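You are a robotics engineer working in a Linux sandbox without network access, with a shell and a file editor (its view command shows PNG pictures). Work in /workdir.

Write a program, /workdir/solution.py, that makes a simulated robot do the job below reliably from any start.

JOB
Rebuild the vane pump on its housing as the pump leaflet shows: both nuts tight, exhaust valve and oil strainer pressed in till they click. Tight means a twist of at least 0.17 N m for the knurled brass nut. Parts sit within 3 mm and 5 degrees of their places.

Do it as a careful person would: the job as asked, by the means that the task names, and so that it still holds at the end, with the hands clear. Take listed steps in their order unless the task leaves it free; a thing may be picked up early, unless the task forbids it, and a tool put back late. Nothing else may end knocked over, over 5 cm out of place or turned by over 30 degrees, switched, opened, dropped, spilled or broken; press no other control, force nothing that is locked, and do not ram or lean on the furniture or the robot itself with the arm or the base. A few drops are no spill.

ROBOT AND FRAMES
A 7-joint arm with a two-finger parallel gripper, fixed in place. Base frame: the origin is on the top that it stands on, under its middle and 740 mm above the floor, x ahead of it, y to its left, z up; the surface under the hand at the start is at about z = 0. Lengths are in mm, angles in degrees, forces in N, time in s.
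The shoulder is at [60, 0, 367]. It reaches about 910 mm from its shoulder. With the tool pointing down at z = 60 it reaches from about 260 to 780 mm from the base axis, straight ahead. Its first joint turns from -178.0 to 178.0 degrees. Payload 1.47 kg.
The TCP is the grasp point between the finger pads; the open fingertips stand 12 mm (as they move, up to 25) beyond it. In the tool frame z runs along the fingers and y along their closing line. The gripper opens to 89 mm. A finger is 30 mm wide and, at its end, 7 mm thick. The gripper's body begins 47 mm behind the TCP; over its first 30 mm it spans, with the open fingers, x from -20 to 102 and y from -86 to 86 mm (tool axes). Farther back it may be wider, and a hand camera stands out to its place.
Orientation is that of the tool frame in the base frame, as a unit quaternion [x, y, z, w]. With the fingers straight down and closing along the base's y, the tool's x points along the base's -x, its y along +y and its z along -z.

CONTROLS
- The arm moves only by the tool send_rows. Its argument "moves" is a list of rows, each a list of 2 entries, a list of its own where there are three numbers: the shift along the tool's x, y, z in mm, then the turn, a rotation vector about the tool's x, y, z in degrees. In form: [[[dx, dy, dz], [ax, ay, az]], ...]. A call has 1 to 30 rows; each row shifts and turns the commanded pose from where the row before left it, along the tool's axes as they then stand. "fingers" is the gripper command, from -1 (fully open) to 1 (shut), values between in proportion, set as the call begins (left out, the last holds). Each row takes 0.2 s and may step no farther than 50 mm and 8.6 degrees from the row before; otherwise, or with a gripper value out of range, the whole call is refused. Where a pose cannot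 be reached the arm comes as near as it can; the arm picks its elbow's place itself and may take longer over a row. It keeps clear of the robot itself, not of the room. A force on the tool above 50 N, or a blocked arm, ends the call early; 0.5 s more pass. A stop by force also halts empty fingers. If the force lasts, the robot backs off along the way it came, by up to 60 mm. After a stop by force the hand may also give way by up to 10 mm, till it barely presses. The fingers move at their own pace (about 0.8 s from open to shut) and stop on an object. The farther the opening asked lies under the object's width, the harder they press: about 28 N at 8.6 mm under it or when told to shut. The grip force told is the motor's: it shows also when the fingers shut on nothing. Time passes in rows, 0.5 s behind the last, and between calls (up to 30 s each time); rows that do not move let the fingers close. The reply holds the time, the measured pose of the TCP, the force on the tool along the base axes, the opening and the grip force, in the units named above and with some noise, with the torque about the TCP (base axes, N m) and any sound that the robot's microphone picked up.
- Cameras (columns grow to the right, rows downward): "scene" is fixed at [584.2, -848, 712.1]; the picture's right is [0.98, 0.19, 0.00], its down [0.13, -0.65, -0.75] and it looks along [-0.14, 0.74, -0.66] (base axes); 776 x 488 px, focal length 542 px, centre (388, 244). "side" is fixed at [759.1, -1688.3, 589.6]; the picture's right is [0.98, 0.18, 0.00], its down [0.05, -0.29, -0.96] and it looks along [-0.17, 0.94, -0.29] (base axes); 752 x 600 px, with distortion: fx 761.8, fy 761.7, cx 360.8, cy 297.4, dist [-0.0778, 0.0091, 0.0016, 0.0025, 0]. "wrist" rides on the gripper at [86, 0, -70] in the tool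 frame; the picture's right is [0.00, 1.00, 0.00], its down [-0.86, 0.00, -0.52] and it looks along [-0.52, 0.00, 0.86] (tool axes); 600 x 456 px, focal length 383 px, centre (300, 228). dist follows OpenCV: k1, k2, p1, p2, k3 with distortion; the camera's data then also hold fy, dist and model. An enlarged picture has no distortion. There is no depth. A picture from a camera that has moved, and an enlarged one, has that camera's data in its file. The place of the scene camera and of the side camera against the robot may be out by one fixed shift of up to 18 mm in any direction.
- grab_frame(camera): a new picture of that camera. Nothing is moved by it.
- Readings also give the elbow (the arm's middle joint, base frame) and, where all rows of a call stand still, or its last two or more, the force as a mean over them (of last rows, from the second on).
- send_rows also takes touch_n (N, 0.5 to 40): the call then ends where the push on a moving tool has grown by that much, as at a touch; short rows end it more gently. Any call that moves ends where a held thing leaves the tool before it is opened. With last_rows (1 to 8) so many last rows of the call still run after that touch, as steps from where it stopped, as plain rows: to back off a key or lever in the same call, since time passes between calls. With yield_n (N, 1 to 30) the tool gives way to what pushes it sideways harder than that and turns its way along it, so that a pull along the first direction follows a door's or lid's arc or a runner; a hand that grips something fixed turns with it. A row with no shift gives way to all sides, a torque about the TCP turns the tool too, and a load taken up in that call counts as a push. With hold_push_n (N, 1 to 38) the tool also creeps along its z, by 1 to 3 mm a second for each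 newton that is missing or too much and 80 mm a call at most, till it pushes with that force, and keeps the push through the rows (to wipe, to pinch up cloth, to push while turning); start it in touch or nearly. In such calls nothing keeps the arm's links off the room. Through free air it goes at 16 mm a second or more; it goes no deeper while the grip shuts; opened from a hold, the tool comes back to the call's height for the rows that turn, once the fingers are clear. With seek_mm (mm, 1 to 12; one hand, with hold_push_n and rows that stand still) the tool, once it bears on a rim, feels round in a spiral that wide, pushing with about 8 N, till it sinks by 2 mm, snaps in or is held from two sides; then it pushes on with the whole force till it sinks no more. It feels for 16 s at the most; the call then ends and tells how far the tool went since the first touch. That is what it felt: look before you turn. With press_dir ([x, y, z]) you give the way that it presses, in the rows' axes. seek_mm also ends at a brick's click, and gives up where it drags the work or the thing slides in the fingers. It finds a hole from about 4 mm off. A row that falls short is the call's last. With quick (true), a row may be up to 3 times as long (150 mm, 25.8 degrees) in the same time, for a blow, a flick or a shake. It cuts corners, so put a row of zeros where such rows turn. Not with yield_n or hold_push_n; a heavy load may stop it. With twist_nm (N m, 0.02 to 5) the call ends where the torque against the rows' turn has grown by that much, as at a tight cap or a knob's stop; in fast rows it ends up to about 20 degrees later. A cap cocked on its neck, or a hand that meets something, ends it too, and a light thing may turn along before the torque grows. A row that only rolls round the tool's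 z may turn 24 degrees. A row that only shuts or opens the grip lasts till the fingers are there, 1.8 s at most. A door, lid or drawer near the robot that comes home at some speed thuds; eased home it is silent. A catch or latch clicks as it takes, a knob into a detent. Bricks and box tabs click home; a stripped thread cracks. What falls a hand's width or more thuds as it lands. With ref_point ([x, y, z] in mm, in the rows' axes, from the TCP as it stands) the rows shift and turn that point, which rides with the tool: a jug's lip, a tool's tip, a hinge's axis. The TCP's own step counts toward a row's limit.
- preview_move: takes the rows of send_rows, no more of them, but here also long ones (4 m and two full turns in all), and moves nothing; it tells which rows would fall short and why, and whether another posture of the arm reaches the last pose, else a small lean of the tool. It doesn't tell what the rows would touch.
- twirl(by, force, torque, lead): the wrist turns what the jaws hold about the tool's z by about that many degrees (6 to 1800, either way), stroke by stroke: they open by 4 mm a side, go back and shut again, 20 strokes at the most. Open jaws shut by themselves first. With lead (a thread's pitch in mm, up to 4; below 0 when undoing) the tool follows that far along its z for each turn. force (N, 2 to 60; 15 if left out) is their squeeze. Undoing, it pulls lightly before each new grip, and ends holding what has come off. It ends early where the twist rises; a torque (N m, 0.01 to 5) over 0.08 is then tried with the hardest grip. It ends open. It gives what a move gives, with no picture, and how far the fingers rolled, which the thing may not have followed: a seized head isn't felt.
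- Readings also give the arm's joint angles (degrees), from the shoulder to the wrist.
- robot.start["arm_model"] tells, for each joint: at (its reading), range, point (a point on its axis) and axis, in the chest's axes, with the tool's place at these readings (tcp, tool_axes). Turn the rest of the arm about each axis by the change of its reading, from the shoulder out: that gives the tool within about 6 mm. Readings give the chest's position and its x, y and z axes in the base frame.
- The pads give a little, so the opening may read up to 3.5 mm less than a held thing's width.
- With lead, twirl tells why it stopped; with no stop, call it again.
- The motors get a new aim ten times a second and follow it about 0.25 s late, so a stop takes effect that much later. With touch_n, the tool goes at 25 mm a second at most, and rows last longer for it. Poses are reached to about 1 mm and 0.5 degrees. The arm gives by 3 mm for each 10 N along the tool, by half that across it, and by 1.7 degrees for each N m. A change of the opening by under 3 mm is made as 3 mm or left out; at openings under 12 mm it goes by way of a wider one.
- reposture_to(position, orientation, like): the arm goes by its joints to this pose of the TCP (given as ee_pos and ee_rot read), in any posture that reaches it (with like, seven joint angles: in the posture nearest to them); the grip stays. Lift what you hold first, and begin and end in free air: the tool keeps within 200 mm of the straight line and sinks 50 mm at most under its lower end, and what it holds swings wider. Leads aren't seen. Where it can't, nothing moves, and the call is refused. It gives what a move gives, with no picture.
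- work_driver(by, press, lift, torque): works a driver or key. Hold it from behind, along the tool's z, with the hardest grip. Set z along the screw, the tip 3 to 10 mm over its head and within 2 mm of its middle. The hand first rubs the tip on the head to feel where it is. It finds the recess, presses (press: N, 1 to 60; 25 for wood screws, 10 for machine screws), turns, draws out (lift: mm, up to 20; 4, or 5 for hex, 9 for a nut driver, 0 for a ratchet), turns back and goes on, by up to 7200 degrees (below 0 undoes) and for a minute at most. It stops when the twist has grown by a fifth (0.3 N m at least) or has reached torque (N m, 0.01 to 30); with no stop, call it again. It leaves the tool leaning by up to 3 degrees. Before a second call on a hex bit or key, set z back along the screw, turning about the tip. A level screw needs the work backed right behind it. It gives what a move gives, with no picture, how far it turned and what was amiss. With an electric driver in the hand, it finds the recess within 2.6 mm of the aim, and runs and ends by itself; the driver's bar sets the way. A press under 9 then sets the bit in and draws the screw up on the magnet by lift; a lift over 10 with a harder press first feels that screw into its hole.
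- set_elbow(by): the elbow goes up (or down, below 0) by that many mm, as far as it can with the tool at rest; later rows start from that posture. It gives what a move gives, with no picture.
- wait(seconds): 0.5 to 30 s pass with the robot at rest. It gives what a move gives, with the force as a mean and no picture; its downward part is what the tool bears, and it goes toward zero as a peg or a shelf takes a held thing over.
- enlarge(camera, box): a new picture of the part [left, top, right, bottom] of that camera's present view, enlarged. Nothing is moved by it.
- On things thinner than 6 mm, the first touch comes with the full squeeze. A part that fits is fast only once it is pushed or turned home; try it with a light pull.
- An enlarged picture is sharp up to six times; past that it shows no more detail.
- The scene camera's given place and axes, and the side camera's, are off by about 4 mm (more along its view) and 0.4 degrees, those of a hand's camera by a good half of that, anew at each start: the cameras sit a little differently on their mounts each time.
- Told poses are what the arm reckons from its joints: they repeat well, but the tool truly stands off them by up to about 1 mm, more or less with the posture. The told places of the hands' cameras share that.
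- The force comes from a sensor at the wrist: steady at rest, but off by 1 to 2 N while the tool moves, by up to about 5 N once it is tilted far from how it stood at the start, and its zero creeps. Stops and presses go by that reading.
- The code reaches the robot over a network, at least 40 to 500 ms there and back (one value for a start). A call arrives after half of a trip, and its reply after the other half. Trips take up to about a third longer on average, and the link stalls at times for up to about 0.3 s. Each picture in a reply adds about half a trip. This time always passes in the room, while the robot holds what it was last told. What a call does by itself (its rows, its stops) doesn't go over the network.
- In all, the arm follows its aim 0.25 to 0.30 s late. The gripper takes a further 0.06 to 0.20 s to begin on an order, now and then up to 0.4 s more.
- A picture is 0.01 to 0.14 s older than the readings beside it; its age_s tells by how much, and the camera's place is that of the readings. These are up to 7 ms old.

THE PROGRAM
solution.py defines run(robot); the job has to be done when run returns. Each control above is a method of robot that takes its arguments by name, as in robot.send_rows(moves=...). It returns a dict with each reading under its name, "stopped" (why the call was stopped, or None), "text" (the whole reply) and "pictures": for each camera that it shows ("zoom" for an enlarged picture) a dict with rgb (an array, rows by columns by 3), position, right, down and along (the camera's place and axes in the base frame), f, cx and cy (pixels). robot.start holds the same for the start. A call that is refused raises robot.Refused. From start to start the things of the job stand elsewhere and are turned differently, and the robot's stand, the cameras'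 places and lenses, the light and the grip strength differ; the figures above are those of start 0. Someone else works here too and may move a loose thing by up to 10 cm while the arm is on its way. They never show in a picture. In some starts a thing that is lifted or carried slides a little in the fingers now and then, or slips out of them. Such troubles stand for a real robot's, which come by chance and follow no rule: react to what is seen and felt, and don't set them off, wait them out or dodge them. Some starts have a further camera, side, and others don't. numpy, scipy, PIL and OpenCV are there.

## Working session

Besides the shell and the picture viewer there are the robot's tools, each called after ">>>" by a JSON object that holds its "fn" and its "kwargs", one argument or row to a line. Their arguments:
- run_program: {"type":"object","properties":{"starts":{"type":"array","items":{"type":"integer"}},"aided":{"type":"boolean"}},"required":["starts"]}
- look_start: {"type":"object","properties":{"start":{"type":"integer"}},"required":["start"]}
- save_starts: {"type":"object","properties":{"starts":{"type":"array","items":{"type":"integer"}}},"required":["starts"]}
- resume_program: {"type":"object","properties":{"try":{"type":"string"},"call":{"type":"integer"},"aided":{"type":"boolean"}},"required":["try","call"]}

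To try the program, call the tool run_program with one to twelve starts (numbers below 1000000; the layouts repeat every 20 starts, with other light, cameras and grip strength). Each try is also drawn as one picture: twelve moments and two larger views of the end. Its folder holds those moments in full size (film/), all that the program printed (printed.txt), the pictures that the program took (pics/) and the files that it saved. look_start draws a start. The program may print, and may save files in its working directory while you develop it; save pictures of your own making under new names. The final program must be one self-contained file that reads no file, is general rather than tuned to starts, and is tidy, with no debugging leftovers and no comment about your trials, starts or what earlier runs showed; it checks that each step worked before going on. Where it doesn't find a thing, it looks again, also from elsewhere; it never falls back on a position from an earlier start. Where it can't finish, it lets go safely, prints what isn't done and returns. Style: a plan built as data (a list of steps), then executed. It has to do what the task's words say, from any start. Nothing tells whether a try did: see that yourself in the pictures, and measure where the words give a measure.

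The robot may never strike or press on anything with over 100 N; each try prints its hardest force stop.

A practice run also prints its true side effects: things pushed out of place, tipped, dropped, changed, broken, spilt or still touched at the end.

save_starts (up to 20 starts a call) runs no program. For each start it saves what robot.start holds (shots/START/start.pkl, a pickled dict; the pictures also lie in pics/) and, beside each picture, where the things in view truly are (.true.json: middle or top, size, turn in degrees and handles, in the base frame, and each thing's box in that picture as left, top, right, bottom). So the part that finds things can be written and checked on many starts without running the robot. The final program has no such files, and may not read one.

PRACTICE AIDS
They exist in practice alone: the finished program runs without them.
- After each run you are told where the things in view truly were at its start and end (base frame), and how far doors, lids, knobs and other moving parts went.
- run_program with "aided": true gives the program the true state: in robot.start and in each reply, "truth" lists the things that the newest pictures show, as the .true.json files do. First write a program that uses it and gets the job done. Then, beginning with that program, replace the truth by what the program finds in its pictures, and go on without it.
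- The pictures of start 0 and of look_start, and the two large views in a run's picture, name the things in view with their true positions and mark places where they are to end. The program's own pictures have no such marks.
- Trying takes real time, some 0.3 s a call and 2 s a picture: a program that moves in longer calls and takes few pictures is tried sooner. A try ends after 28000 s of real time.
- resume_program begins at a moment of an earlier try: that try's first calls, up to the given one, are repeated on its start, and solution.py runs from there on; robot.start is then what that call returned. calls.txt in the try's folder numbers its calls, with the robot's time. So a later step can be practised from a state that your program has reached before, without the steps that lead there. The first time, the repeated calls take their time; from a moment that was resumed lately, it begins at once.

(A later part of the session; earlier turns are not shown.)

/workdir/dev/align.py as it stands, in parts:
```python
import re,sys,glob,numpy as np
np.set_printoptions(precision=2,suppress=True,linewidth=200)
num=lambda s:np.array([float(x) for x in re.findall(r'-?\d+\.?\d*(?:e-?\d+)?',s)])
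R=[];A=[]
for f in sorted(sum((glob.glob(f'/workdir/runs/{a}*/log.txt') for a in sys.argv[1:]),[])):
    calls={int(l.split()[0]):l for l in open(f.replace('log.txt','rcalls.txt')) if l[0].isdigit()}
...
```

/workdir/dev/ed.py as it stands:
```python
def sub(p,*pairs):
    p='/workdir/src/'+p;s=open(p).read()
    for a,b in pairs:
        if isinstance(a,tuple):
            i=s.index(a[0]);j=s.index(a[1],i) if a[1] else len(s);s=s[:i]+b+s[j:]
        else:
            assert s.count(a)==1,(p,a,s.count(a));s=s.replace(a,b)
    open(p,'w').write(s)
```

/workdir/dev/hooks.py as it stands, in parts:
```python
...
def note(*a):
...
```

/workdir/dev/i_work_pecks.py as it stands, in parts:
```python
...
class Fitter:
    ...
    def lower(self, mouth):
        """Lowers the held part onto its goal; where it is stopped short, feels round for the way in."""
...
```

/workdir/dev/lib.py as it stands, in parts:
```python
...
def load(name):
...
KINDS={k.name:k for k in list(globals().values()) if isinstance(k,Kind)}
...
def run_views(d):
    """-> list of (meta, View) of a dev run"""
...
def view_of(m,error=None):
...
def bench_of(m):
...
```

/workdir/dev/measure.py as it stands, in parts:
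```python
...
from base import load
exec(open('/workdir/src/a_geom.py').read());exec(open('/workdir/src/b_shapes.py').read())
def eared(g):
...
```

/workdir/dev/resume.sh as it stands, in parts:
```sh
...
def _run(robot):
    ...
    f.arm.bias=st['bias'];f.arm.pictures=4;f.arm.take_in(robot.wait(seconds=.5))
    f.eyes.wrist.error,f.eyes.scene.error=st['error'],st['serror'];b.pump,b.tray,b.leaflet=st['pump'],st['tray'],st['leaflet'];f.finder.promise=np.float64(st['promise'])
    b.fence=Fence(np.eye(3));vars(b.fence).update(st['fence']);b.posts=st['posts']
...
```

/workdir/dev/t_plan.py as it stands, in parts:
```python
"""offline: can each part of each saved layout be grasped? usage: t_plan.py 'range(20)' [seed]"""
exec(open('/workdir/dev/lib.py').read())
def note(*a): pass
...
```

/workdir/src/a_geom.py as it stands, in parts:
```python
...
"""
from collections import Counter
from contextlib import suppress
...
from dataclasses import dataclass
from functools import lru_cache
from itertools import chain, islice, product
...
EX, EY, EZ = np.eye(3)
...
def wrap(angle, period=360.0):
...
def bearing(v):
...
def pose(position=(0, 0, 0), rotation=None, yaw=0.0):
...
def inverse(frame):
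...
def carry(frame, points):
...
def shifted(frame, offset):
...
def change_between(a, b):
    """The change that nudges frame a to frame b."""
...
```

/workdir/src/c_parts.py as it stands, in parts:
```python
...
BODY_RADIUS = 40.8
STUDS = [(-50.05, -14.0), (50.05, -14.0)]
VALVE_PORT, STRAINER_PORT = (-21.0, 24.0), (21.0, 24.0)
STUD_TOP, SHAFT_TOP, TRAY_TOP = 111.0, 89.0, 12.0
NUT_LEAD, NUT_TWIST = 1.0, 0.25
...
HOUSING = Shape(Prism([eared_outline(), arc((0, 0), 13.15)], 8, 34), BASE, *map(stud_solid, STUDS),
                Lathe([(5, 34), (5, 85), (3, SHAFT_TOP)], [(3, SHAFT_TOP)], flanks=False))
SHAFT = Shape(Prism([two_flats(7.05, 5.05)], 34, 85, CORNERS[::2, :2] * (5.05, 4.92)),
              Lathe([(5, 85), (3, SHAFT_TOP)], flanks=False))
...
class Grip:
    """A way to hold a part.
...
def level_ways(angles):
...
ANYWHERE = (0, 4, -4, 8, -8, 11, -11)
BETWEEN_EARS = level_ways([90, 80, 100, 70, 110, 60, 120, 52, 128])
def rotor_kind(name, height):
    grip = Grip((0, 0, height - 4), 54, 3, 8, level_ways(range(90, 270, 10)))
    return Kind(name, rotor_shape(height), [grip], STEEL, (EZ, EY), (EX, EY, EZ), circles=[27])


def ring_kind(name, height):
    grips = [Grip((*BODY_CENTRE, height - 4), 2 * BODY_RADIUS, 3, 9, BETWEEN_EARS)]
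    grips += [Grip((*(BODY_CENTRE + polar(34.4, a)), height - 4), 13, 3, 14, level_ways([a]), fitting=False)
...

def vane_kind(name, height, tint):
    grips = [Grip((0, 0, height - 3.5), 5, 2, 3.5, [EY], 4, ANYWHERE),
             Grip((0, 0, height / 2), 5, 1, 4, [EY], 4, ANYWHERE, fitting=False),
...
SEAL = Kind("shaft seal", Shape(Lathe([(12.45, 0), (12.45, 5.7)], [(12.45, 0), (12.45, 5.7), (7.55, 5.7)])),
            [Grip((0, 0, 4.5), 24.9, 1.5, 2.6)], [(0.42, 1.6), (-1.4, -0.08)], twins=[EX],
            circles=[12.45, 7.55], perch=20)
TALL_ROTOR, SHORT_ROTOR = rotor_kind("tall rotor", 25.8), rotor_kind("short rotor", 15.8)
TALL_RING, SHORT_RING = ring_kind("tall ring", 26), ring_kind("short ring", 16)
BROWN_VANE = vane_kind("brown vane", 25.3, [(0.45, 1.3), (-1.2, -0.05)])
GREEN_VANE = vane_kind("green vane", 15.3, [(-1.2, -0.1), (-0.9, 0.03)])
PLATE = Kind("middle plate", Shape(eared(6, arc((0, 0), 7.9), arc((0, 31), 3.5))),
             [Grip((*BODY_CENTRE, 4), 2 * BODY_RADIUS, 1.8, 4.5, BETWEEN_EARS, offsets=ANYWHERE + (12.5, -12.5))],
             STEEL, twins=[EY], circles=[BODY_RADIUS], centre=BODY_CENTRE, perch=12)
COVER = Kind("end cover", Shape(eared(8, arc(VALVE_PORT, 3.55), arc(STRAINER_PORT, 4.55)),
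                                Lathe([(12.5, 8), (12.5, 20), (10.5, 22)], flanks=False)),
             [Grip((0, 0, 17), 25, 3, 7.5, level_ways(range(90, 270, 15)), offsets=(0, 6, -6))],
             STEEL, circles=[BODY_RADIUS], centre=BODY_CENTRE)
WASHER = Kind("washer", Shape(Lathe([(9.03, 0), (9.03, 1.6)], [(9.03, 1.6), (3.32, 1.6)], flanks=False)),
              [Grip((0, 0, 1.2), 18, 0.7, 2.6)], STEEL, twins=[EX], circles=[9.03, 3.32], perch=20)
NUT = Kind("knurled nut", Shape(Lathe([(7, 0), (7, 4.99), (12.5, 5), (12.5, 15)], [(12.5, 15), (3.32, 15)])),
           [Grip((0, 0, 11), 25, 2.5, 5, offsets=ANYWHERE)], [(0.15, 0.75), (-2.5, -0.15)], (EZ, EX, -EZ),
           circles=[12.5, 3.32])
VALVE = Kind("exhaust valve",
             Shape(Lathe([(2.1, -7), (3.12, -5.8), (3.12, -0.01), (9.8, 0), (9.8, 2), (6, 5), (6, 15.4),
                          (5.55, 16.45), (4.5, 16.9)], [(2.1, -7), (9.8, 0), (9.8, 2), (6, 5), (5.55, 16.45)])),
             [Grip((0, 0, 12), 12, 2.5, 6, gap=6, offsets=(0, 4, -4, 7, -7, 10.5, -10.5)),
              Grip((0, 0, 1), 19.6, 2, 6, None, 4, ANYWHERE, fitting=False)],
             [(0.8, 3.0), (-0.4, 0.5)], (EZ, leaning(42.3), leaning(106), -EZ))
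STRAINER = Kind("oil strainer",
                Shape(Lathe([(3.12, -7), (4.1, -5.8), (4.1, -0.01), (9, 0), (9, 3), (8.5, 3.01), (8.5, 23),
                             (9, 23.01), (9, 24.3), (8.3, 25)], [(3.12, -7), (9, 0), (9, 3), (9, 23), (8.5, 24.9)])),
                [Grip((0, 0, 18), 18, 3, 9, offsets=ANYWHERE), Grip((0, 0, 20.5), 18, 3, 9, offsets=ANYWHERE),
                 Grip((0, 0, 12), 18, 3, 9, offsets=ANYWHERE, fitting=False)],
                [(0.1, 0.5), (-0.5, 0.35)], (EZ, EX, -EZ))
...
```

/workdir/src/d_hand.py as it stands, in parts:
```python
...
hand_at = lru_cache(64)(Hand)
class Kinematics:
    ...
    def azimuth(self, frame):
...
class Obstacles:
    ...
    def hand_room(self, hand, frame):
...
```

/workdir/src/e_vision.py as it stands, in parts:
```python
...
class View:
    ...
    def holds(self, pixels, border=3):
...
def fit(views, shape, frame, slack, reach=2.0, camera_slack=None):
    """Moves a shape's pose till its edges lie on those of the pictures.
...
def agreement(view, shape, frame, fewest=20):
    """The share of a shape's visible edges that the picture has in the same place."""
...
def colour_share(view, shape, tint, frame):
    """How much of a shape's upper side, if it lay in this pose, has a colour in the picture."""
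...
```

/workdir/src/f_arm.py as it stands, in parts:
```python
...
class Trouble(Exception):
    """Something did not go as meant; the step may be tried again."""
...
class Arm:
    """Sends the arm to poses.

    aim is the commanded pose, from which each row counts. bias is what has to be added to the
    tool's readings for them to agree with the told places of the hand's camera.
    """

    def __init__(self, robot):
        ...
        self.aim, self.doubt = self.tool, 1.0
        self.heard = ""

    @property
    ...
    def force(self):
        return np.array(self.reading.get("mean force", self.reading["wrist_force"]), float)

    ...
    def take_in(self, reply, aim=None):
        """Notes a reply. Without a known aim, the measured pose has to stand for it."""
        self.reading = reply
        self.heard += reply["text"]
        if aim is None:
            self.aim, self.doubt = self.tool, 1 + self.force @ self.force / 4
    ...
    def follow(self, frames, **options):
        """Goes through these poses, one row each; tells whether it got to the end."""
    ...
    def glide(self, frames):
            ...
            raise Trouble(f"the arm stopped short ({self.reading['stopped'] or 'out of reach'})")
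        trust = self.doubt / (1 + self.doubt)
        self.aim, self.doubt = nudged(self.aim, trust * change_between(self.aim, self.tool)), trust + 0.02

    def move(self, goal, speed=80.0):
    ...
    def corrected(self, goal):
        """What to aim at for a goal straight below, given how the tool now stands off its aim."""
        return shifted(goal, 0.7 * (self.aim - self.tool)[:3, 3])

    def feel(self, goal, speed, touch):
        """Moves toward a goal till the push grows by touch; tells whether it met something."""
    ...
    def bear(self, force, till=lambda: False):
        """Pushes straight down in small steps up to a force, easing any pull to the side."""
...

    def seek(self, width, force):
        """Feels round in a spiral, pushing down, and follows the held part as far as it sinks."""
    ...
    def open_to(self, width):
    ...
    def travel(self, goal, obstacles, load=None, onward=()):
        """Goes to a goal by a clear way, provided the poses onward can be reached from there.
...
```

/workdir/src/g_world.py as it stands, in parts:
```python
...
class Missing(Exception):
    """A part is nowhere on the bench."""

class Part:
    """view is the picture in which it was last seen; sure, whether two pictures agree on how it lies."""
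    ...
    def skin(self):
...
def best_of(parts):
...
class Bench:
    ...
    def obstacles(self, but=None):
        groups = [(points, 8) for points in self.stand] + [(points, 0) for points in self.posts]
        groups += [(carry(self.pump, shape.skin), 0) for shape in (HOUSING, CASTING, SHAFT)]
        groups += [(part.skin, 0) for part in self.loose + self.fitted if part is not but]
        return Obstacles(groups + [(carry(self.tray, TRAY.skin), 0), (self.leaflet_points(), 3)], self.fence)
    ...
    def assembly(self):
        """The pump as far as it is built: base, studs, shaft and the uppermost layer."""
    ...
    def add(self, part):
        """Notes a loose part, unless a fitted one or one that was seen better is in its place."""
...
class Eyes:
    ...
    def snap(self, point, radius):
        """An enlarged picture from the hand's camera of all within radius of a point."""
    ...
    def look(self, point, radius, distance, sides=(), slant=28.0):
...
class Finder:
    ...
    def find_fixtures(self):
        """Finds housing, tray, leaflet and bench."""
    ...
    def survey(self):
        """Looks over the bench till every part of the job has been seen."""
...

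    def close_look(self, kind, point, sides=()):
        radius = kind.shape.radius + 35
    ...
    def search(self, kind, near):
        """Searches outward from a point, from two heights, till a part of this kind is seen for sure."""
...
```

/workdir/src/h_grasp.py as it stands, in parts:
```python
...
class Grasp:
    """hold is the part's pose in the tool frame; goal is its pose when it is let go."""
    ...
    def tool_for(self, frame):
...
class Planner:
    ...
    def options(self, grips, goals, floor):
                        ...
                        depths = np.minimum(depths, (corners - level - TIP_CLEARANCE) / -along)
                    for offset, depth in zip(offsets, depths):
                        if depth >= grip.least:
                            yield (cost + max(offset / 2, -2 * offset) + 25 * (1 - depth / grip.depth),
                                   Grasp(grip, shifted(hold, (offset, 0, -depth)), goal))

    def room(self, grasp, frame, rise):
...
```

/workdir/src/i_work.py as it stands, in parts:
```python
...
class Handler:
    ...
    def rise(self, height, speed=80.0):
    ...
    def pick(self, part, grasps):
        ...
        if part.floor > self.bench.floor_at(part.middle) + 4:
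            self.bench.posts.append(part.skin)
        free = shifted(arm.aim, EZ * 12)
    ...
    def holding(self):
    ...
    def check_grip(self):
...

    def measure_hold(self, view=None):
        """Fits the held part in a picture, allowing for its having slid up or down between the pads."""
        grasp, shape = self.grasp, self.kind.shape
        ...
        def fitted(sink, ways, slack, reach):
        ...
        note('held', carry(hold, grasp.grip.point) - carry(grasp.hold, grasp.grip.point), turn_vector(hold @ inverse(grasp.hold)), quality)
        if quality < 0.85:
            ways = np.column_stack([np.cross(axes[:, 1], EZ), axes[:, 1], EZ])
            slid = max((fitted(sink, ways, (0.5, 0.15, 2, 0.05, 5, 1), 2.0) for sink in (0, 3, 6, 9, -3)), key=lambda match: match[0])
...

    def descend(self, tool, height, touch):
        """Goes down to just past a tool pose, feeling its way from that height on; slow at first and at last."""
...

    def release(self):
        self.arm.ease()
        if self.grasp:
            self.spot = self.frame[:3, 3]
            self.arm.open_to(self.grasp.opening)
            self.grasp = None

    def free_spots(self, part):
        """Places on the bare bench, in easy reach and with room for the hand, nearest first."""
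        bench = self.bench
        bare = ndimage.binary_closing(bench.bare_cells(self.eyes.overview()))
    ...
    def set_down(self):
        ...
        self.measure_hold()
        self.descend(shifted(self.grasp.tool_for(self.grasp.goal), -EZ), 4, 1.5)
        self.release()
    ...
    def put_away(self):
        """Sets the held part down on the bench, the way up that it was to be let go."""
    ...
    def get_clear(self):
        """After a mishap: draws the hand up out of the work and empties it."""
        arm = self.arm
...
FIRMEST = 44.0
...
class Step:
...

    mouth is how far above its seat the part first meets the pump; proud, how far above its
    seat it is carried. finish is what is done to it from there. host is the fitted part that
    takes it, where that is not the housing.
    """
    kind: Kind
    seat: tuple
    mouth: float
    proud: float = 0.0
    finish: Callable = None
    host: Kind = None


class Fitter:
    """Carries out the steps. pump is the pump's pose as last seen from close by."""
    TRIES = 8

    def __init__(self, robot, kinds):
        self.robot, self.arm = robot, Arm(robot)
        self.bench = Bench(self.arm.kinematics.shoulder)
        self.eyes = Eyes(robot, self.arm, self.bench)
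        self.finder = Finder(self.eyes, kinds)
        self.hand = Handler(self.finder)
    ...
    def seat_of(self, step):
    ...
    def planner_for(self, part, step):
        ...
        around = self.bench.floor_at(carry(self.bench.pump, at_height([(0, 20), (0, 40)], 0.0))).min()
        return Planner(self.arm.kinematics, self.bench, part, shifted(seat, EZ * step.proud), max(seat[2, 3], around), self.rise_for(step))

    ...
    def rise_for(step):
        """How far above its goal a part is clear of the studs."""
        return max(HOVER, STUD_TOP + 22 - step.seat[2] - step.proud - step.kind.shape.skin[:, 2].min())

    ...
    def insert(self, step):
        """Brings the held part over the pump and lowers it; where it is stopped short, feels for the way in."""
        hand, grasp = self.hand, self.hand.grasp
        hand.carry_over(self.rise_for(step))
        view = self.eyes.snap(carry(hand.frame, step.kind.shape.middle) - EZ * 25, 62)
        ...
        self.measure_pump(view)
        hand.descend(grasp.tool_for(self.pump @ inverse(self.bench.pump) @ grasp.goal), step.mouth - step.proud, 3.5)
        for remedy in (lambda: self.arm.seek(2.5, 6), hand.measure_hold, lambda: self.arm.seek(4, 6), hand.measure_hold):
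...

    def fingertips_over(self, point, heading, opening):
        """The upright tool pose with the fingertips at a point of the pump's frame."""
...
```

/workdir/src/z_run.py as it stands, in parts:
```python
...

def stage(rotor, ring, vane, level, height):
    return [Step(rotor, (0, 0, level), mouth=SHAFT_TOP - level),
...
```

```bash
cd /workdir && sed -n '/===== knurled nut/,/===== oil/p' runs/014_start25/log.txt | cut -c1-330 | head -30; grep -n twirl runs/014_start25/rcalls.txt | cut -c1-600 | head -3; python3 dev/slides.py 014 | cut -c1-150 | head -70
```

```text
[316 677s] ===== knurled nut
[319 683s]   verify knurled nut [521.77 -33.02   7.52] 0.72 True
[319 683s]   saw knurled nut [521.77 -33.02   7.52] 0 1.72
[322 691s] grasp knurled nut 25 [ 0.    0.   19.89] pick 0.0 30.0 place 0.0 -14.97
[323 691s] hover [521.26 -33.22   7.52] [-0.51 -0.2   0.  ] 0.92
[326 698s] gripped 24.8 24.8 [0.06 0.31 0.31] err [-0.21  0.44 -0.12]
[330 704s] held [ 0.03 -0.01 -0.03] [-0.   -0.01 -0.  ] 0.98
[330 704s] pump [0.29 0.06 0.16] 0.11 0.85
[332 709s]   lower [ 1.04 -0.42 13.07] [0.  0.4 0.8] True
[333 713s]   > send_rows the tool went since the first touch: [-1.8, 0.6, -12.7] | stopped in row 3: it sank and bears again, or is held from two sides; the commanded pose is now the measured one
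[333 713s]   remedy 5.77 [-0.93  0.39  3.86]
[340 786s]   > twirl fingers rolled: 1090.0 | strokes: 7
[340 786s] twirl 101.78 [ -3.2  -0.1  -5.9 157.9   0.4  21.9 152.3] 37.7 [0.16 0.42 0.4 ] {'stopped': None, 'time_s': 786.2, 'wrist_force': [0.1, 0.6, 0.3], 'mean force': [0.16, 0.42, 0.4], 'moment': [-0.11, 0.04, -0.02], 'opening': 37.7, 'grasp_force': 0.1, 'stops so far': '1, the hardest at 50 N', 'fingers rolled': 1090.0, 'st
[341 847s]   > twirl fingers rolled: 900.0 | strokes: 6
[341 847s] twirl 98.38 [ -3.    0.7  -5.9 157.9  -1.3  21.3 154.3] 37.7 [0.13 0.37 0.17] {'stopped': None, 'time_s': 847.0, 'wrist_force': [0.2, 0.4, 0.2], 'mean force': [0.13, 0.37, 0.17], 'moment': [-0.06, 0.04, -0.03], 'opening': 37.7, 'grasp_force': 0.1, 'stops so far': '1, the hardest at 50 N', 'fingers rolled': 900.0, 'str
[342 872s]   > twirl fingers rolled: 132.0 | strokes: 3 | stopped: the twist at the wrist rose to the torque asked for
[342 872s] twirl 97.88 [ -3.8   0.9  -5.2 157.7  -0.6  21.4  94. ] 37.7 [0.18 0.4  0.34] {'stopped': 'the twist at the wrist rose to the torque asked for', 'time_s': 871.6, 'wrist_force': [0.0, 0.4, 0.5], 'mean force': [0.18, 0.4, 0.34], 'moment': [-0.06, 0.02, -0.03], 'opening': 37.7, 'grasp_force': 0.1, 'stops so far': '1, the
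[344 874s] pump [ 0.18 -0.01  0.25] 0.12 0.94
[344 874s] sight 0 [-0.16  0.    0.06  0.    0.   -0.  ] 0.8 1.0
[344 874s] ===== knurled nut
[346 880s] grasp knurled nut 25 [ 0.    0.   19.89] pick 0.0 -45.0 place 0.0 -14.97
[347 880s] hover [ 440.2  -295.37    7.5 ] [0.06 1.15 0.  ] 0.99
[350 886s] gripped 24.8 22.9 [0.05 0.42 0.42] err [-0.26  0.07  0.44]
[354 892s] held [-0.26  0.02 -0.1 ] [-0.  0. -0.] 0.97
[354 892s] pump [ 0.11 -0.04  0.02] -0.1 0.82
[356 897s]   lower [-0.11 -0.33 12.78] [0.1 0.8 0.4] True
[357 907s]   > send_rows the tool went since the first touch: [-0.3, 0.3, -0.6] | stopped in row 3: it sank and bears again, or is held from two sides; the commanded pose is now the measured one
[357 907s]   remedy 5.69 [-0.28  0.2   5.21]
[364 981s]   > twirl fingers rolled: 1140.0 | strokes: 7
[364 981s] twirl 101.34 [ 28.   17.5 -43.1 139.7  26.7  29.5 174.7] 38.1 [0.18 0.51 0.34] {'stopped': None, 'time_s': 980.8, 'wrist_force': [0.1, 0.6, 0.5], 'mean force': [0.18, 0.51, 0.34], 'moment': [-0.1, 0.04, -0.02], 'opening': 38.1, 'grasp_force': 0.3, 'stops so far': '1, the hardest at 50 N', 'fingers rolled': 1140.0, 'st
340:340 twirl {'by': 1800, 'force': 15, 'torque': 0.25, 'lead': 1.0} [386.7, -52.2, 126.0] [0.1, 0.6, 0.3] [-0.11, 0.04, -0.02] 37.7 0.1 [-3.2, -0.1, -5.9, 157.9, 0.4, 21.9, 152.3] fingers rolled: 1090.0 | strokes: 7
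341:341 twirl {'by': 1800, 'force': 15, 'torque': 0.25, 'lead': 1.0} [386.3, -52.1, 122.6] [0.2, 0.4, 0.2] [-0.06, 0.04, -0.03] 37.7 0.1 [-3.0, 0.7, -5.9, 157.9, -1.3, 21.3, 154.3] fingers rolled: 900.0 | strokes: 6
342:342 twirl {'by': 1800, 'force': 15, 'torque': 0.25, 'lead': 1.0} [386.4, -52.4, 122.1] [0.0, 0.4, 0.5] [-0.06, 0.02, -0.03] 37.7 0.1 [-3.8, 0.9, -5.2, 157.7, -0.6, 21.4, 94.0] fingers rolled: 132.0 | strokes: 3 | stopped: the twist at the wrist rose to the torque asked for
014_start21 93 tall rotor remedy -0.06 | 147 brown vane slid -0.25,-1.46 rot-1.58 q0.76 | 188 short rotor remedy 0.08 | 307 washer remedy 1.62 | 323 w
014_start24 94 tall rotor remedy -0.6 | 113 tall ring remedy -1.79 | 152 brown vane q0.2 | 206 short ring remedy -1.1 | 273 green vane q0.15 | 273 gre
014_start25 54 shaft seal remedy 5.2 | 107 tall ring remedy -0.31 | 144 brown vane slid -0.31,-2.43 rot-0.5 q0.66 | 168 middle plate remedy 0.03 | 185
014_start29 90 shaft seal remedy 5.25 | 120 tall rotor q0.19 | 120 tall rotor slid 0.05,5.38 rot0.42 q0.91 | 157 brown vane OUT | 184 brown vane remed
014_start34 77 shaft seal remedy 5.88 | 108 tall rotor q0.18 | 108 tall rotor slid 1.17,5.32 rot-2.2 q0.83 | 128 tall ring remedy 0.75 | 148 brown van
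014_start36 66 shaft seal OUT
014_start37 91 shaft seal remedy 4.29 | 184 brown vane q0.2 | 254 green vane q0.5 | 328 green vane q0.5 | 328 green vane slid -0.09,0.55 rot-18.04 q1.
014_start39 92 tall rotor q0.47 | 92 tall rotor slid -0.13,2.22 rot0.05 q0.9 | 111 tall ring q0.18 | 111 tall ring slid 0.8,1.81 rot-0.2 q0.33 | 133 t
```

```bash
cd /workdir && ls runs/005_start1 | tr '\n' ' ' | cut -c1-900; cat dev/mont.py | head -20; python3 dev/mont.py v/m.png 3 0.7 $(ls runs/005_start1/*plate*.png | head -3) $(ls runs/005_start1/*washer*.png | head -3)
```

```text
calls.txt cover0.json cover0.png cover1.json cover1.png cover2.json cover2.png film film.png gs0.json gs0.png gs1.json gs1.png gs2.json gs2.png gs3.json gs3.png gs4.json gs4.png gw0.json gw0.png gw1.json gw1.png gw2.json gw2.png gw3.json gw3.png gw4.json gw4.png holes0.json holes0.png holes1.json holes1.png holes2.json holes2.png hous0.json hous0.png hous1.json hous1.png hous2.json hous2.png hous3.json hous3.png hous4.json hous4.png hous5.json hous5.png nut0.json nut0.png nut1.json nut1.png nut2.json nut2.png pics plate0.json plate0.png plate1.json plate1.png plate2.json plate2.png printed.txt seal0.json seal0.png seal1.json seal1.png seal2.json seal2.png slots0.json slots0.png slots1.json slots1.png slots2.json slots2.png solution.py sring0.json sring0.png sring1.json sring1.png sring2.json sring2.png srot0.json srot0.png srot1.json srot1.png srot2.json srot2.png strain0.json strain0.pn
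import sys,cv2,numpy as np
out,cols=sys.argv[1],int(sys.argv[2]);fs=sys.argv[3:]
sc=1
if fs[0].replace('.','').isdigit(): sc=float(fs[0]);fs=fs[1:]
ims=[cv2.imread(f) for f in fs];h,w=ims[0].shape[:2];h=int(h*sc);w=int(w*sc)
ims=[cv2.putText(cv2.resize(i,(w,h),interpolation=cv2.INTER_AREA),f.split('/')[-1][:-4],(3,12),0,0.4,(0,255,255),1) for i,f in zip(ims,fs)]
while len(ims)%cols: ims.append(ims[0]*0)
cv2.imwrite(out,np.vstack([np.hstack(ims[i:i+cols]) for i in range(0,len(ims),cols)]))ls: cannot access 'runs/005_start1/*washer*.png': No such file or directory
```

View /workdir/v/m.png

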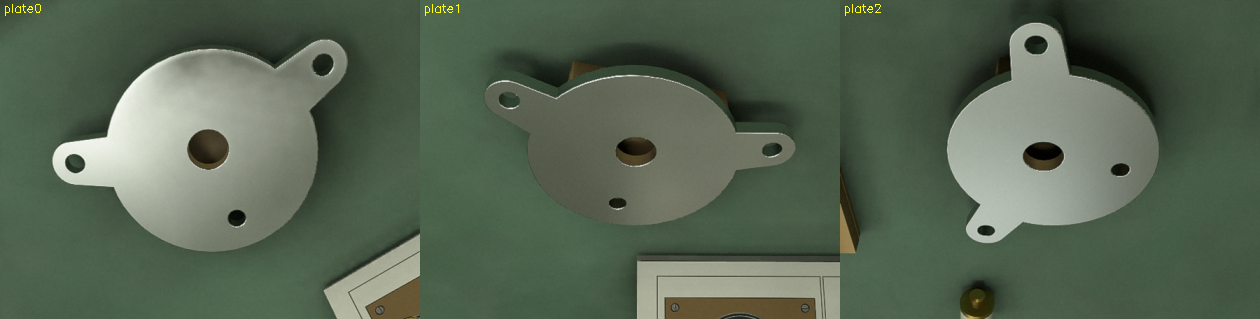

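```bash
cd /workdir && cp -r src /tmp/src_014
python3 - <<'E'
exec(open('/workdir/dev/ed.py').read())
sub('c_parts.py',
 ('grip = Grip((0, 0, height - 4), 54, 3, 8, level_ways(range(90, 270, 10)))','grip = Grip((0, 0, height - 4), 54, 3, min(16, height - 5), level_ways(range(90, 270, 10)))'),
 ('2 * BODY_RADIUS, 3, 9, BETWEEN_EARS)]','2 * BODY_RADIUS, 3, min(16, height - 5), BETWEEN_EARS)]'),
 ('def vane_kind(name, height, tint):\n    grips = [Grip((0, 0, height - 3.5), 5, 2, 3.5, [EY], 4, ANYWHERE),','def vane_kind(name, height, depth, tint):\n    grips = [Grip((0, 0, height - 3.5), 5, 2, depth, [EY], 4, ANYWHERE),'),
 ('"brown vane", 25.3, [','"brown vane", 25.3, 8.5, ['),
 ('"green vane", 15.3, [','"green vane", 15.3, 5.8, ['),
 ('[Grip((0, 0, 4.5), 24.9, 1.5, 2.6)]','[Grip((0, 0, 4.5), 24.9, 1.5, 7.8)]'),
 ('2 * BODY_RADIUS, 1.8, 4.5, BETWEEN_EARS','2 * BODY_RADIUS, 1.8, 7, BETWEEN_EARS'),
 ('[Grip((0, 0, 1.2), 18, 0.7, 2.6)]','[Grip((0, 0, 1.6), 18, 0.55, 8.5)]'),
 ('[Grip((0, 0, 11), 25, 2.5, 5, offsets=ANYWHERE)]','[Grip((0, 0, 11), 25, 2.5, 9, offsets=ANYWHERE)]'),
)
sub('f_arm.py',
 ('''    aim is the commanded pose, from which each row counts. bias is what has to be added to the
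    tool's readings for them to agree with the told places of the hand's camera.
''','''    aim is the commanded pose, from which each row counts. bias is what has to be added to the
    tool's readings for them to agree with the told places of the hand's camera. tare is the
    force that was read when the hand was last in free air.
'''),
 ('        self.heard = ""\n','        self.heard, self.tare = "", np.zeros(3)\n'),
 ('return np.array(self.reading.get("mean force", self.reading["wrist_force"]), float)','return self.reading["wrist_force"] - self.tare'),
 ('''        trust = self.doubt / (1 + self.doubt)
''','''        if np.linalg.norm(self.force) < 8:
            self.tare = self.tare + self.force
        trust = self.doubt / (1 + self.doubt)
'''),
 ('return shifted(goal, 0.7 * (self.aim','return shifted(goal, 0.4 * (self.aim'),
 ('''    def seek(self, width, force):''','''    def worm(self, force):
        """Pushes down in small steps and gives way to the side, as a chamfer leads, till the tool sinks."""
        start = self.tool
        for _ in range(8):
            step = (0.22 * self.force * (1, 1, 0)).clip(-0.7, 0.7) - EZ * np.clip(0.2 * (force - self.force[2]), -1, 1)
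            arrived = self.follow([shifted(self.aim, step)] * 2)
            note('    worm', (self.tool - start)[:3, 3], (self.aim - start)[:3, 3], self.force)
            if not arrived or (start - self.tool)[2, 3] > 1.5:
                return

    def seek(self, width, force):'''),
)
sub('g_world.py',
 ('''        groups = [(points, 8) for points in self.stand] + [(points, 0) for points in self.posts]
''','''        groups = [(points, 8) for points in self.stand]
        groups += [(post, 0) for post in self.posts if not but or np.linalg.norm(post.mean(0) - but.middle) > 10]
'''))
sub('h_grasp.py',
 ('''                    for offset, depth in zip(offsets, depths):
                        if depth >= grip.least:
                            yield (cost + max(offset / 2, -2 * offset) + 25 * (1 - depth / grip.depth),
                                   Grasp(grip, shifted(hold, (offset, 0, -depth)), goal))
''','''                    for offset, deepest in zip(offsets, depths):
                        for depth in np.arange(deepest, grip.least - 0.01, -8):
                            yield (cost + max(offset / 2, -2 * offset) + 40 * (1 - depth / grip.depth),
                                   Grasp(grip, shifted(hold, (offset, 0, -depth)), goal))
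'''))
sub('i_work.py',
 ('self.bench.posts.append(part.skin)','self.bench.posts.append(part.middle + 0.8 * (part.skin - part.middle) - EZ * np.ptp(part.skin[:, 2]))'),
 ('''    def measure_hold(self, view=None):
        """Fits the held part in a picture, allowing for its having slid up or down between the pads."""''',
  '''    def measure_hold(self, view=None):
        """Fits the held part in a picture, allowing for its having slid where enough of it shows beside the pads."""'''),
 ('        if quality < 0.85:\n            ways','        if quality < 0.85 and (self.kind.flat or self.kind.round):\n            ways'),
 (('    def descend(self, tool, height, touch):','    def release(self):'),'''    def lower(self, start, way, touch):
        """Goes down from a tool pose by that far, or till it meets something; slow at first and at last."""
        frames, gone = [], 0.0
        while gone < way:
            gone += 3.0 if 15 < gone < way - 9 else 1.0
            frames.append(shifted(start, -EZ * min(gone, way)))
        self.arm.follow(frames + frames[-1:], touch_n=touch)

    def descend(self, tool, height, touch):
        """Goes down to a tool pose, feeling its way from a little above that height over it."""
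        above = shifted(tool, EZ * (height + 9))
        self.arm.move(above, 60)
        self.lower(self.arm.corrected(above), height + 9, touch)
        note('  lower', (self.arm.tool - tool)[:3, 3], self.arm.force, bool(self.arm.reading['stopped']))

'''),
 ('self.grasp.goal), -EZ), 4, 1.5)','self.grasp.goal), -EZ * 2.2), 5, 1.5)'),
 (('    mouth is how far above its seat','class Fitter:'),'''    mouth is how far above its seat the part first meets the pump; proud, how far above its
    seat it stops by itself; drop, how far above that it is let go, for the fingers' sake.
    finish is what is done to it from there. straddle is the opening at which the fingertips
    can press on it. host is the fitted part that takes it, where that is not the housing.
    """
    kind: Kind
    seat: tuple
    mouth: float
    proud: float = 0.0
    drop: float = 0.0
    straddle: float = 0.0
    finish: Callable = None
    host: Kind = None

    @property
    def carried(self):
        """How far above its seat the part is carried."""
        return self.proud + self.drop


'''),
 ('shifted(seat, EZ * step.proud), max(','shifted(seat, EZ * step.carried), max('),
 ('step.seat[2] - step.proud - step','step.seat[2] - step.carried - step'),
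 (('        hand.descend(grasp.tool_for(self.pump','    def fingertips_over'),'''        past = 0.0 if step.drop else 1.2
        tool = grasp.tool_for(self.pump @ inverse(self.bench.pump) @ grasp.goal)
        hand.descend(shifted(tool, -EZ * past), step.mouth - step.carried + past, 3.5)
        worm, seek = partial(arm.worm, 7), partial(arm.seek, force=4)
        for remedy in (worm, hand.measure_hold, worm, partial(seek, 2.5), worm, partial(seek, 4), hand.measure_hold):
            if not self.is_down(step):
                remedy()
                note('  remedy', getattr(remedy, 'func', remedy).__name__, self.height(step), arm.force)
            if not self.is_down(step):
                hand.lower(arm.aim, self.height(step) - step.carried + past, 3.5)
        note('  down', self.height(step) - step.carried, (arm.tool - tool)[:3, 3], arm.force)
        if not self.is_down(step):
            raise Trouble(f"the {step.kind.name} does not go in")

    def is_down(self, step):
        self.hand.check_grip()
        return self.height(step) < step.carried + 1.3

'''),
 ('        hand, grasp = self.hand, self.hand.grasp\n','        arm, hand, grasp = self.arm, self.hand, self.hand.grasp\n'),
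)
sub('a_geom.py',('from functools import lru_cache','from functools import lru_cache, partial'))
E
```

```text
(no output)
```

```bash
cd /workdir && diff -rq src /tmp/src_014; grep -n "def worm\|def lower\|carried" src/*.py | head -20; sed -n '/def fingertips_over/,$p' src/i_work.py | head -30
```

```text
Files src/a_geom.py and /tmp/src_014/a_geom.py differ
Files src/c_parts.py and /tmp/src_014/c_parts.py differ
Files src/f_arm.py and /tmp/src_014/f_arm.py differ
Files src/g_world.py and /tmp/src_014/g_world.py differ
Files src/h_grasp.py and /tmp/src_014/h_grasp.py differ
Files src/i_work.py and /tmp/src_014/i_work.py differ
src/f_arm.py:115:    def worm(self, force):
src/i_work.py:123:    def lower(self, start, way, touch):
src/i_work.py:233:    def carried(self):
src/i_work.py:234:        """How far above its seat the part is carried."""
src/i_work.py:267:        return Planner(self.arm.kinematics, self.bench, part, shifted(seat, EZ * step.carried), max(seat[2, 3], around), self.rise_for(step))
src/i_work.py:272:        return max(HOVER, STUD_TOP + 22 - step.seat[2] - step.carried - step.kind.shape.skin[:, 2].min())
src/i_work.py:299:        hand.descend(shifted(tool, -EZ * past), step.mouth - step.carried + past, 3.5)
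src/i_work.py:306:                hand.lower(arm.aim, self.height(step) - step.carried + past, 3.5)
src/i_work.py:307:        note('  down', self.height(step) - step.carried, (arm.tool - tool)[:3, 3], arm.force)
src/i_work.py:313:        return self.height(step) < step.carried + 1.3
    def fingertips_over(self, point, heading, opening):
        """The upright tool pose with the fingertips at a point of the pump's frame."""
        return tool_pose(carry(self.pump, point) + EZ * tip_length(opening), heading)

    def fingertip_height(self):
        return self.arm.tool[2, 3] - tip_length(self.arm.opening) - self.pump[2, 3]

    def reach_for(self, point, opening, headings):
        """Brings the empty hand, upright, with its fingertips to a point of the pump's frame."""
        arm, obstacles = self.arm, self.bench.obstacles()
        self.hand.release()
        self.hand.get_clear()
        arm.open_to(opening)
        for heading in headings:
            tool = self.fingertips_over(point, heading, opening)
            if obstacles.hand_room(hand_at(opening), tool) > 1:
                arm.travel(shifted(tool, EZ * (STUD_TOP + 25 - point[2])), obstacles, onward=[tool])
                return arm.move(tool, 50)
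        raise Trouble("there is no room for the hand at the pump")

    def press_flush(self, step):
        """Pushes the seal into its recess with a fingertip at each side of the shaft."""
        arm, level = self.arm, HOUSING.solids[0].high
        headings = bearing(self.pump[:3, 0]) + np.array([0, 180])
        self.reach_for(EZ * (level + 10), 17.5, sorted(headings, key=lambda h: abs(wrap(h - arm.kinematics.azimuth(self.pump)))))
        arm.feel(shifted(arm.aim, -EZ * 11), 8, 3)
        for force in (26, FIRMEST):
            arm.bear(force)
            note('press', force, self.fingertip_height(), arm.force)
            if self.fingertip_height() < level + 1.2:
```

```bash
cd /workdir && python3 - <<'E'
exec(open('/workdir/dev/ed.py').read())
sub('f_arm.py',
 ('self.heard, self.tare = "", np.zeros(3)','self.clicked, self.tare = False, np.zeros(3)'),
 ('        self.heard += reply["text"]\n','        self.clicked |= bool(re.search("heard:.*(snap|click)", reply["text"]))\n'))
sub('a_geom.py',('from collections import Counter','import re\nfrom collections import Counter'))
sub('i_work.py',
 (('    def reach_for(self, point',None),'''    def reach_for(self, point, opening, headings):
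        """Brings the empty hand, upright, with its fingertips to a point of the pump's frame."""
        arm, obstacles = self.arm, self.bench.obstacles()
        self.hand.withdraw()
        arm.open_to(opening)
        for heading in headings:
            tool = self.fingertips_over(point, heading, opening)
            with suppress(NoWay):
                if obstacles.hand_room(hand_at(opening), tool) > 1:
                    arm.travel(shifted(tool, EZ * max(10, STUD_TOP + 25 - point[2])), obstacles, onward=[tool])
                    return arm.move(tool, 50)
        raise Trouble("there is no room for the hand at the pump")

    def touch_top(self, step, height):
        """Lowers the fingertips onto a part that stands up to that height above its seat."""
        arm = self.arm
        headings = bearing(self.pump[:3, 0]) + np.array([0, 180, 30, 210, -30, 150])
        headings = sorted(headings, key=lambda heading: abs(wrap(heading - arm.kinematics.azimuth(self.pump))) > 90)
        self.reach_for(carry(self.seat_of(step), step.kind.face + EZ * (height + 4.5)), step.straddle, headings)
        arm.feel(shifted(arm.aim, -EZ * (height + 6)), 7, 3)

    def press_flush(self, step):
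        """Pushes the seal into its recess."""
        self.touch_top(step, step.proud + 1)
        for force in (26, FIRMEST):
            self.arm.bear(force)
            note('press', force, self.fingertip_height(), self.arm.force)
            if self.fingertip_height() < HOUSING.solids[0].high + 1.2:
                return
        raise Trouble("the seal does not go flush")

    def tighten(self, step):
        """Runs a nut down its thread till the twist is well over what counts as tight."""
        arm, hold = self.arm, 7.0
        self.reach_for(np.add(step.seat, EZ * (step.proud + hold)), 35, arm.kinematics.azimuth(self.pump) + np.array([40, 0, 80]))
        for _ in range(8):
            reply = arm.take_in(self.robot.twirl(by=1800, force=15, torque=NUT_TWIST, lead=NUT_LEAD))
            height = self.fingertip_height() - hold - step.seat[2]
            note('twirl', height, arm.joints, arm.opening, arm.force)
            if "torque asked" in (reply["stopped"] or "") or height < -3.5:
                break
        if "torque asked" not in (reply["stopped"] or ""):
            raise Trouble("the nut does not come tight")

    def press_in(self, step):
        """Pushes a plug home till it clicks: in the grip, and if that is not enough, with the shut fingers."""
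        arm = self.arm
        if self.hand.holding():
            arm.bear(FIRMEST, lambda: arm.clicked or self.height(step) < -2)
            note('push', self.height(step), arm.force, arm.opening, arm.clicked)
        if not arm.clicked:
            self.touch_top(step, step.proud)
            arm.bear(FIRMEST, lambda: arm.clicked)
            note('press', self.fingertip_height(), arm.force, arm.clicked)
        if not arm.clicked and abs(self.fingertip_height() - step.seat[2] - step.kind.face[2] + 0.5) > 0.7:
            raise Trouble(f"the {step.kind.name} does not click")

    def sight(self, view, step, height):
        """The step's part, if the view shows it at that height above its seat."""
        kind, seat = step.kind, shifted(self.seat_of(step), EZ * height)
        view.screens[1:] = [(kind.shape, self.pump @ seat)]
        self.measure_pump(view)
        view.screens[1:] = [(self.bench.assembly(), self.pump), (SHAFT, self.pump)]
        frame = fit([view], kind.crown, self.pump @ seat, (1, 1, 0.2, 0, 0, 2), 1.5)
        found = inverse(self.pump) @ frame
        error, quality = change_between(seat, found), agreement(view, kind.crown, frame)
        coloured = kind is STRAINER or colour_share(view, kind.crown, kind.tint, frame) > 0.3
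        note('sight', height, error, quality, colour_share(view, kind.crown, kind.tint, frame))
        if quality > 0.5 and coloured and np.linalg.norm(error[:3]) < 2.5:
            return Part(kind, self.bench.pump @ found, quality - 0.1 * np.linalg.norm(error[:3]))
        return None

    def inspect(self, step):
        """The step's part at or above its seat, as seen from where the hand is or else from either side."""
        point, radius = carry(self.pump @ self.seat_of(step), step.kind.shape.middle), max(45, step.kind.shape.radius + 12)
        across = bearing(self.pump[:3, 1])
        for side in (None, across, across + 180):
            view = self.eyes.snap(point, radius) if side is None else self.eyes.look(point, radius, 220, [side])
            if part := best_of(filter(None, (self.sight(view, step, height) for height in {0, step.proud}))):
                return part
        stuck = filter(None, (self.sight(view, step, height) for height in np.arange(2, step.mouth + 1, 2)))
        return best_of(part for part in stuck if part.quality > 0.55)

    def rise_of(self, part, step):
        return part.frame[2, 3] - self.bench.pump[2, 3] - step.seat[2]

    def carry_out(self, step):
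        """Does a step, trying again after a mishap, till the part is seen at its seat."""
        hand = self.hand
        hand.spot, self.pump = self.bench.pump[:3, 3], self.bench.pump
        brought = finished = False
        for _ in range(self.TRIES):
            try:
                hand.get_clear()
                part = self.inspect(step) if brought else None
                if part and self.rise_of(part, step) < 1.5 and (finished or not step.finish):
                    return self.bench.fitted.append(part)
                finished = False
                if not part:
                    note('fetch', brought)
                    brought = False
                    self.fetch(step)
                    brought, self.arm.clicked = True, False
                    self.insert(step)
                elif self.rise_of(part, step) > step.proud + 1.5:
                    note('TAMP', self.rise_of(part, step))
                    self.touch_top(step, self.rise_of(part, step))
                    self.arm.bear(12)
                if step.finish:
                    step.finish(self, step)
                hand.release()
                finished = True
            except (Trouble, self.robot.Refused) as trouble:
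                print(f"Trying again: {trouble}.")
                note('TROUBLE', trouble)
        raise Trouble(f"the {step.kind.name} could not be fitted")


'''),
 ('    TRIES = 8\n','    TRIES = 12\n'),
 ('''        if self.grasp:
            self.put_away()

''','''        if self.grasp:
            self.put_away()

    def withdraw(self):
        self.release()
        self.get_clear()

'''),
 ('"""After a mishap: draws the hand up out of the work and empties it."""','"""Draws the hand up out of the work and sets down what it still holds."""'),
)
sub('z_run.py',
 (('def stage(',None),'''def stage(rotor, ring, vane, level, height, drop):
    return [Step(rotor, (0, 0, level), mouth=SHAFT_TOP - level, straddle=24),
            Step(ring, (0, 0, level), mouth=STUD_TOP - level, straddle=66),
            *(Step(vane, (x, 0, level), mouth=height, drop=drop, host=rotor) for x in (-19.9, 19.9))]


def make_plan():
    """The leaflet's steps, in its order."""
    return [Step(SEAL, (0, 0, 28), mouth=SHAFT_TOP - 28, proud=5.2, drop=5.3, straddle=17.5, finish=Fitter.press_flush),
            *stage(TALL_ROTOR, TALL_RING, BROWN_VANE, level=34, height=26, drop=13.8),
            Step(PLATE, (0, 0, 60), mouth=STUD_TOP - 60, drop=4.2, straddle=40),
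            *stage(SHORT_ROTOR, SHORT_RING, GREEN_VANE, level=66, height=16, drop=11.1),
            Step(COVER, (0, 0, 82), mouth=STUD_TOP - 82, straddle=40),
            *(Step(WASHER, (*stud, 90), mouth=STUD_TOP - 90, drop=8.2, straddle=9) for stud in STUDS),
            *(Step(NUT, (*stud, 91.6), mouth=STUD_TOP - 91.6, proud=5.5, straddle=9, finish=Fitter.tighten) for stud in STUDS),
            Step(STRAINER, (*STRAINER_PORT, 90), mouth=7, proud=4.6, finish=Fitter.press_in, host=COVER),
            Step(VALVE, (*VALVE_PORT, 90), mouth=7, proud=4.6, finish=Fitter.press_in, host=COVER)]


def execute(fitter, plan):
    """Does the steps in their order; gives those that are left undone."""
    left = list(plan)
    try:
        fitter.finder.take_stock()
        while left:
            note('=====', left[0].kind.name, fitter)
            fitter.carry_out(left[0])
            left.pop(0)
    except (Trouble, Missing, fitter.robot.Refused) as trouble:
        print(f"Giving up: {trouble}.")
    return left


def run(robot):
    plan = make_plan()
    fitter = Fitter(robot, [step.kind for step in plan])
    left = execute(fitter, plan)
    for leave in (fitter.hand.get_clear, fitter.hand.stand_back):
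        with suppress(Trouble, robot.Refused):
            leave()
    print(f"Not done: {', '.join(step.kind.name for step in left)}." if left else "The pump is rebuilt.")
'''))
sub('g_world.py',
 ('''    def close_look(self, kind''','''    def take_stock(self):
        """Finds the fixtures and the parts; if that fails, again with the arm out of the way."""
        for aside in (50, -100, 50, None):
            try:
                self.find_fixtures()
                return self.survey()
            except Trouble:
                if aside is None:
                    raise
            self.arm.swing_aside(aside)
        return None

    def close_look(self, kind'''))
E
sed -n '/^def find_base/,$p' src/e_vision.py | head -90; sed -n '/^class Camera/,/^class View/p' src/e_vision.py
```

```text
def find_base(view, around, span):
    """The housing's wooden base, but for half a turn."""
    outside = np.vstack([at_height(rectangle(86, 69, step=30), 4), at_height(rectangle(22, 22, step=12), 34)])
    return match_region(view, view.tinted(WOOD), at_height(rectangle(68, 50, step=18), 8), outside, around, span)


def find_leaflet(view, around, span):
    bright = view.colour[..., 2] > np.median(view.colour[view.tinted(BENCH), 2]) + 0.25
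    inside, outside = (carry(LEAFLET_SLOPE, at_height(rectangle(*LEAFLET_HALF + margin, step=35), 0)) for margin in (-6, 15))
    return match_region(view, view.tinted(PAPER) & bright, inside, outside, around, span)


class Camera:
    """What is learnt of a camera: the error of its told pose, and the bench's colour in it."""

    def __init__(self, picture):
        self.error = np.zeros(6)
        colours = log_colour(cv2.blur(picture["rgb"], (5, 5)))[::4, ::4].reshape(-1, 3)
        greenish = (colours[:, :2] < -0.1).all(1) & (colours[:, 0] < np.percentile(colours[:, 0], 8) + 0.08)
        self.bench = np.median(colours[greenish] if greenish.any() else colours, 0)[:2]


class View:
```

```bash
cd /workdir && python3 - <<'E'
exec(open('/workdir/dev/ed.py').read())
sub('i_work.py',
 (('        arm, hold = self.arm, 7.0','    def press_in('),'''        arm = self.arm
        headings = arm.kinematics.azimuth(self.pump) + np.array([40, 0, 80])
        self.reach_for(np.add(step.seat, EZ * (step.proud + 7)), 35, headings)
        for _ in range(8):
            reply = arm.take_in(self.robot.twirl(by=1800, force=15, torque=NUT_TWIST, lead=NUT_LEAD))
            note('twirl', self.fingertip_height(), arm.joints, arm.opening, arm.force)
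            if "torque asked for" in (reply["stopped"] or ""):
                return
            if self.fingertip_height() < step.seat[2] + 3.5:
                break
        raise Trouble("the nut does not come tight")

'''),
 ('''        self.release()
        self.get_clear()

''','''        self.release()
        self.get_clear()

    def stand_back(self):
        """Lets go of anything still held, on whatever is under it, and lifts the hand well clear."""
        if self.holding():
            self.lower(self.arm.aim, self.arm.aim[2, 3], 2)
        self.withdraw()
        self.rise(max(0.0, 200 - self.arm.aim[2, 3]))

'''))
sub('g_world.py',
 (('    def take_stock(self):','    def close_look(self'),'''    def take_stock(self):
        """Finds the fixtures and the parts; if that fails, tries again with the arm swung to either side."""
        arm, start = self.arm, self.arm.aim
        for aside in (0, 20, -20):
            if aside:
                arm.move(shifted(arm.aim, EZ * (start - arm.aim)[2, 3]))
                arm.move(pose(yaw=aside) @ start, 120)
            with suppress(Trouble):
                self.find_fixtures()
                return self.survey()
        raise Missing("housing, tray and leaflet are not all to be seen")

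'''),
 ('"""A part is nowhere on the bench."""','"""A thing is nowhere on the bench."""'))
E
cat dev/lib.py; python3 dev/build.py
```

```text
import glob as _g, pickle, json, time, sys
for _f in sorted(_g.glob('/workdir/src/[a-z]_*.py')): exec(compile(open(_f).read(),_f,'exec'))
def load(name):
    p=json.load(open(name+'.json'));p={k:(np.array(v) if isinstance(v,list) else v) for k,v in p.items()};p['rgb']=cv2.imread(name+'.png')[:,:,::-1].copy();return p
def dots(im,uv,c=(0,255,255),r=14):
    for u in uv:
        if abs(u).max()<5000: cv2.circle(im,tuple(np.int32(u*16)),r,c,-1,cv2.LINE_AA,4)
np.set_printoptions(precision=2,suppress=True,linewidth=200)
KINDS={k.name:k for k in list(globals().values()) if isinstance(k,Kind)}
class _Cam: pass
def run_views(d):
    """-> list of (meta, View) of a dev run"""
    vs=pickle.load(open(d+'/views.pkl','rb'));fs=sorted(_g.glob(d+'/pics/*_zoom.png'),key=lambda f:int(f.split('/')[-1].split('_')[0]));out=[]
    for m,f in zip(vs,fs): m['file']=f;out.append(m)
    return out
def view_of(m,error=None):
    c=_Cam();c.error=(m['error'] if error is None else error).copy();c.bench=m['bench']
    v=View(load(m['file'][:-4]),c);v.screens.append((Hand(m['opening']),v.tool));return v
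def bench_of(m):
    b=Bench(np.array([60.,0,367]));b.pump,b.tray,b.leaflet=m['pump'],m['tray'],m['leaflet']
    b.loose=[Part(KINDS[n],f) for n,f in m['loose']];b.fitted=[Part(KINDS[n],f) for n,f in m['fitted']];return b
def note(*a): print(*[round(float(x),2) if isinstance(x,(float,np.floating)) else x for x in a])
def draw(v,items,k=1):
    im=cv2.resize(v.rgb[:,:,::-1],None,fx=k,fy=k,interpolation=cv2.INTER_CUBIC)
    for sh,f in items: dots(im,(v.outline(sh,f)[1]+.5)*k-.5,(255,0,255),10)
    return im
2284 lines
```

```bash
cd /workdir && cat > dev/t_sight.py <<'E'
"""false positives of Fitter.sight on empty seats: usage RUNPREFIX"""
exec(open('/workdir/dev/lib.py').read())
def note(*a): pass
plan=make_plan()
for d in sorted(_g.glob('/workdir/runs/'+sys.argv[1]+'*')):
    st=pickle.load(open(d+'/states.pkl','rb'));vs=run_views(d);out=[]
    calls=sorted(st)
    for k,c in enumerate(calls):
        if k==0: continue
        m=[m for m in vs if m['call']<=c][-1]
        f=Fitter.__new__(Fitter);f.bench=bench_of(m);f.pump=f.bench.pump
        true=f.sight(view_of(m),plan[k-1],0)
        f.bench.fitted=[Part(KINDS[n],fr) for n,fr,_ in st[c]['fitted']]
        s=plan[k];v=view_of(m)
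        hs=sorted({0,s.proud}|(set(np.arange(2,s.mouth+1,2)) if len(sys.argv)>2 else set()))
        r=[(h,f.sight(v,s,h)) for h in hs]
        r=[(h,round(p.quality,2)) for h,p in r if p]
        if r: out.append(f'{s.kind.name} FALSE {r}')
        if not true or true.quality<0.6: out.append(f'{plan[k-1].kind.name} true {true and round(true.quality,2)}')
    print(d[-11:],' | '.join(out).replace('np.float64','').replace('np.int64',''),flush=True)
E
OMP_NUM_THREADS=1 timeout 550 python3 dev/t_sight.py 014
```

```text
014_start21 green vane true 0.58 | washer FALSE [(0, (0.38))]
014_start24 brown vane true 0.59 | green vane true 0.5 | washer FALSE [(0, (0.56))]
014_start25 washer FALSE [(0, (0.44))]
014_start29 
014_start34 washer FALSE [(0, (0.34))]
014_start36 
014_start37 washer FALSE [(0, (0.51))]
014_start39 washer FALSE [(0, (0.39))]
```

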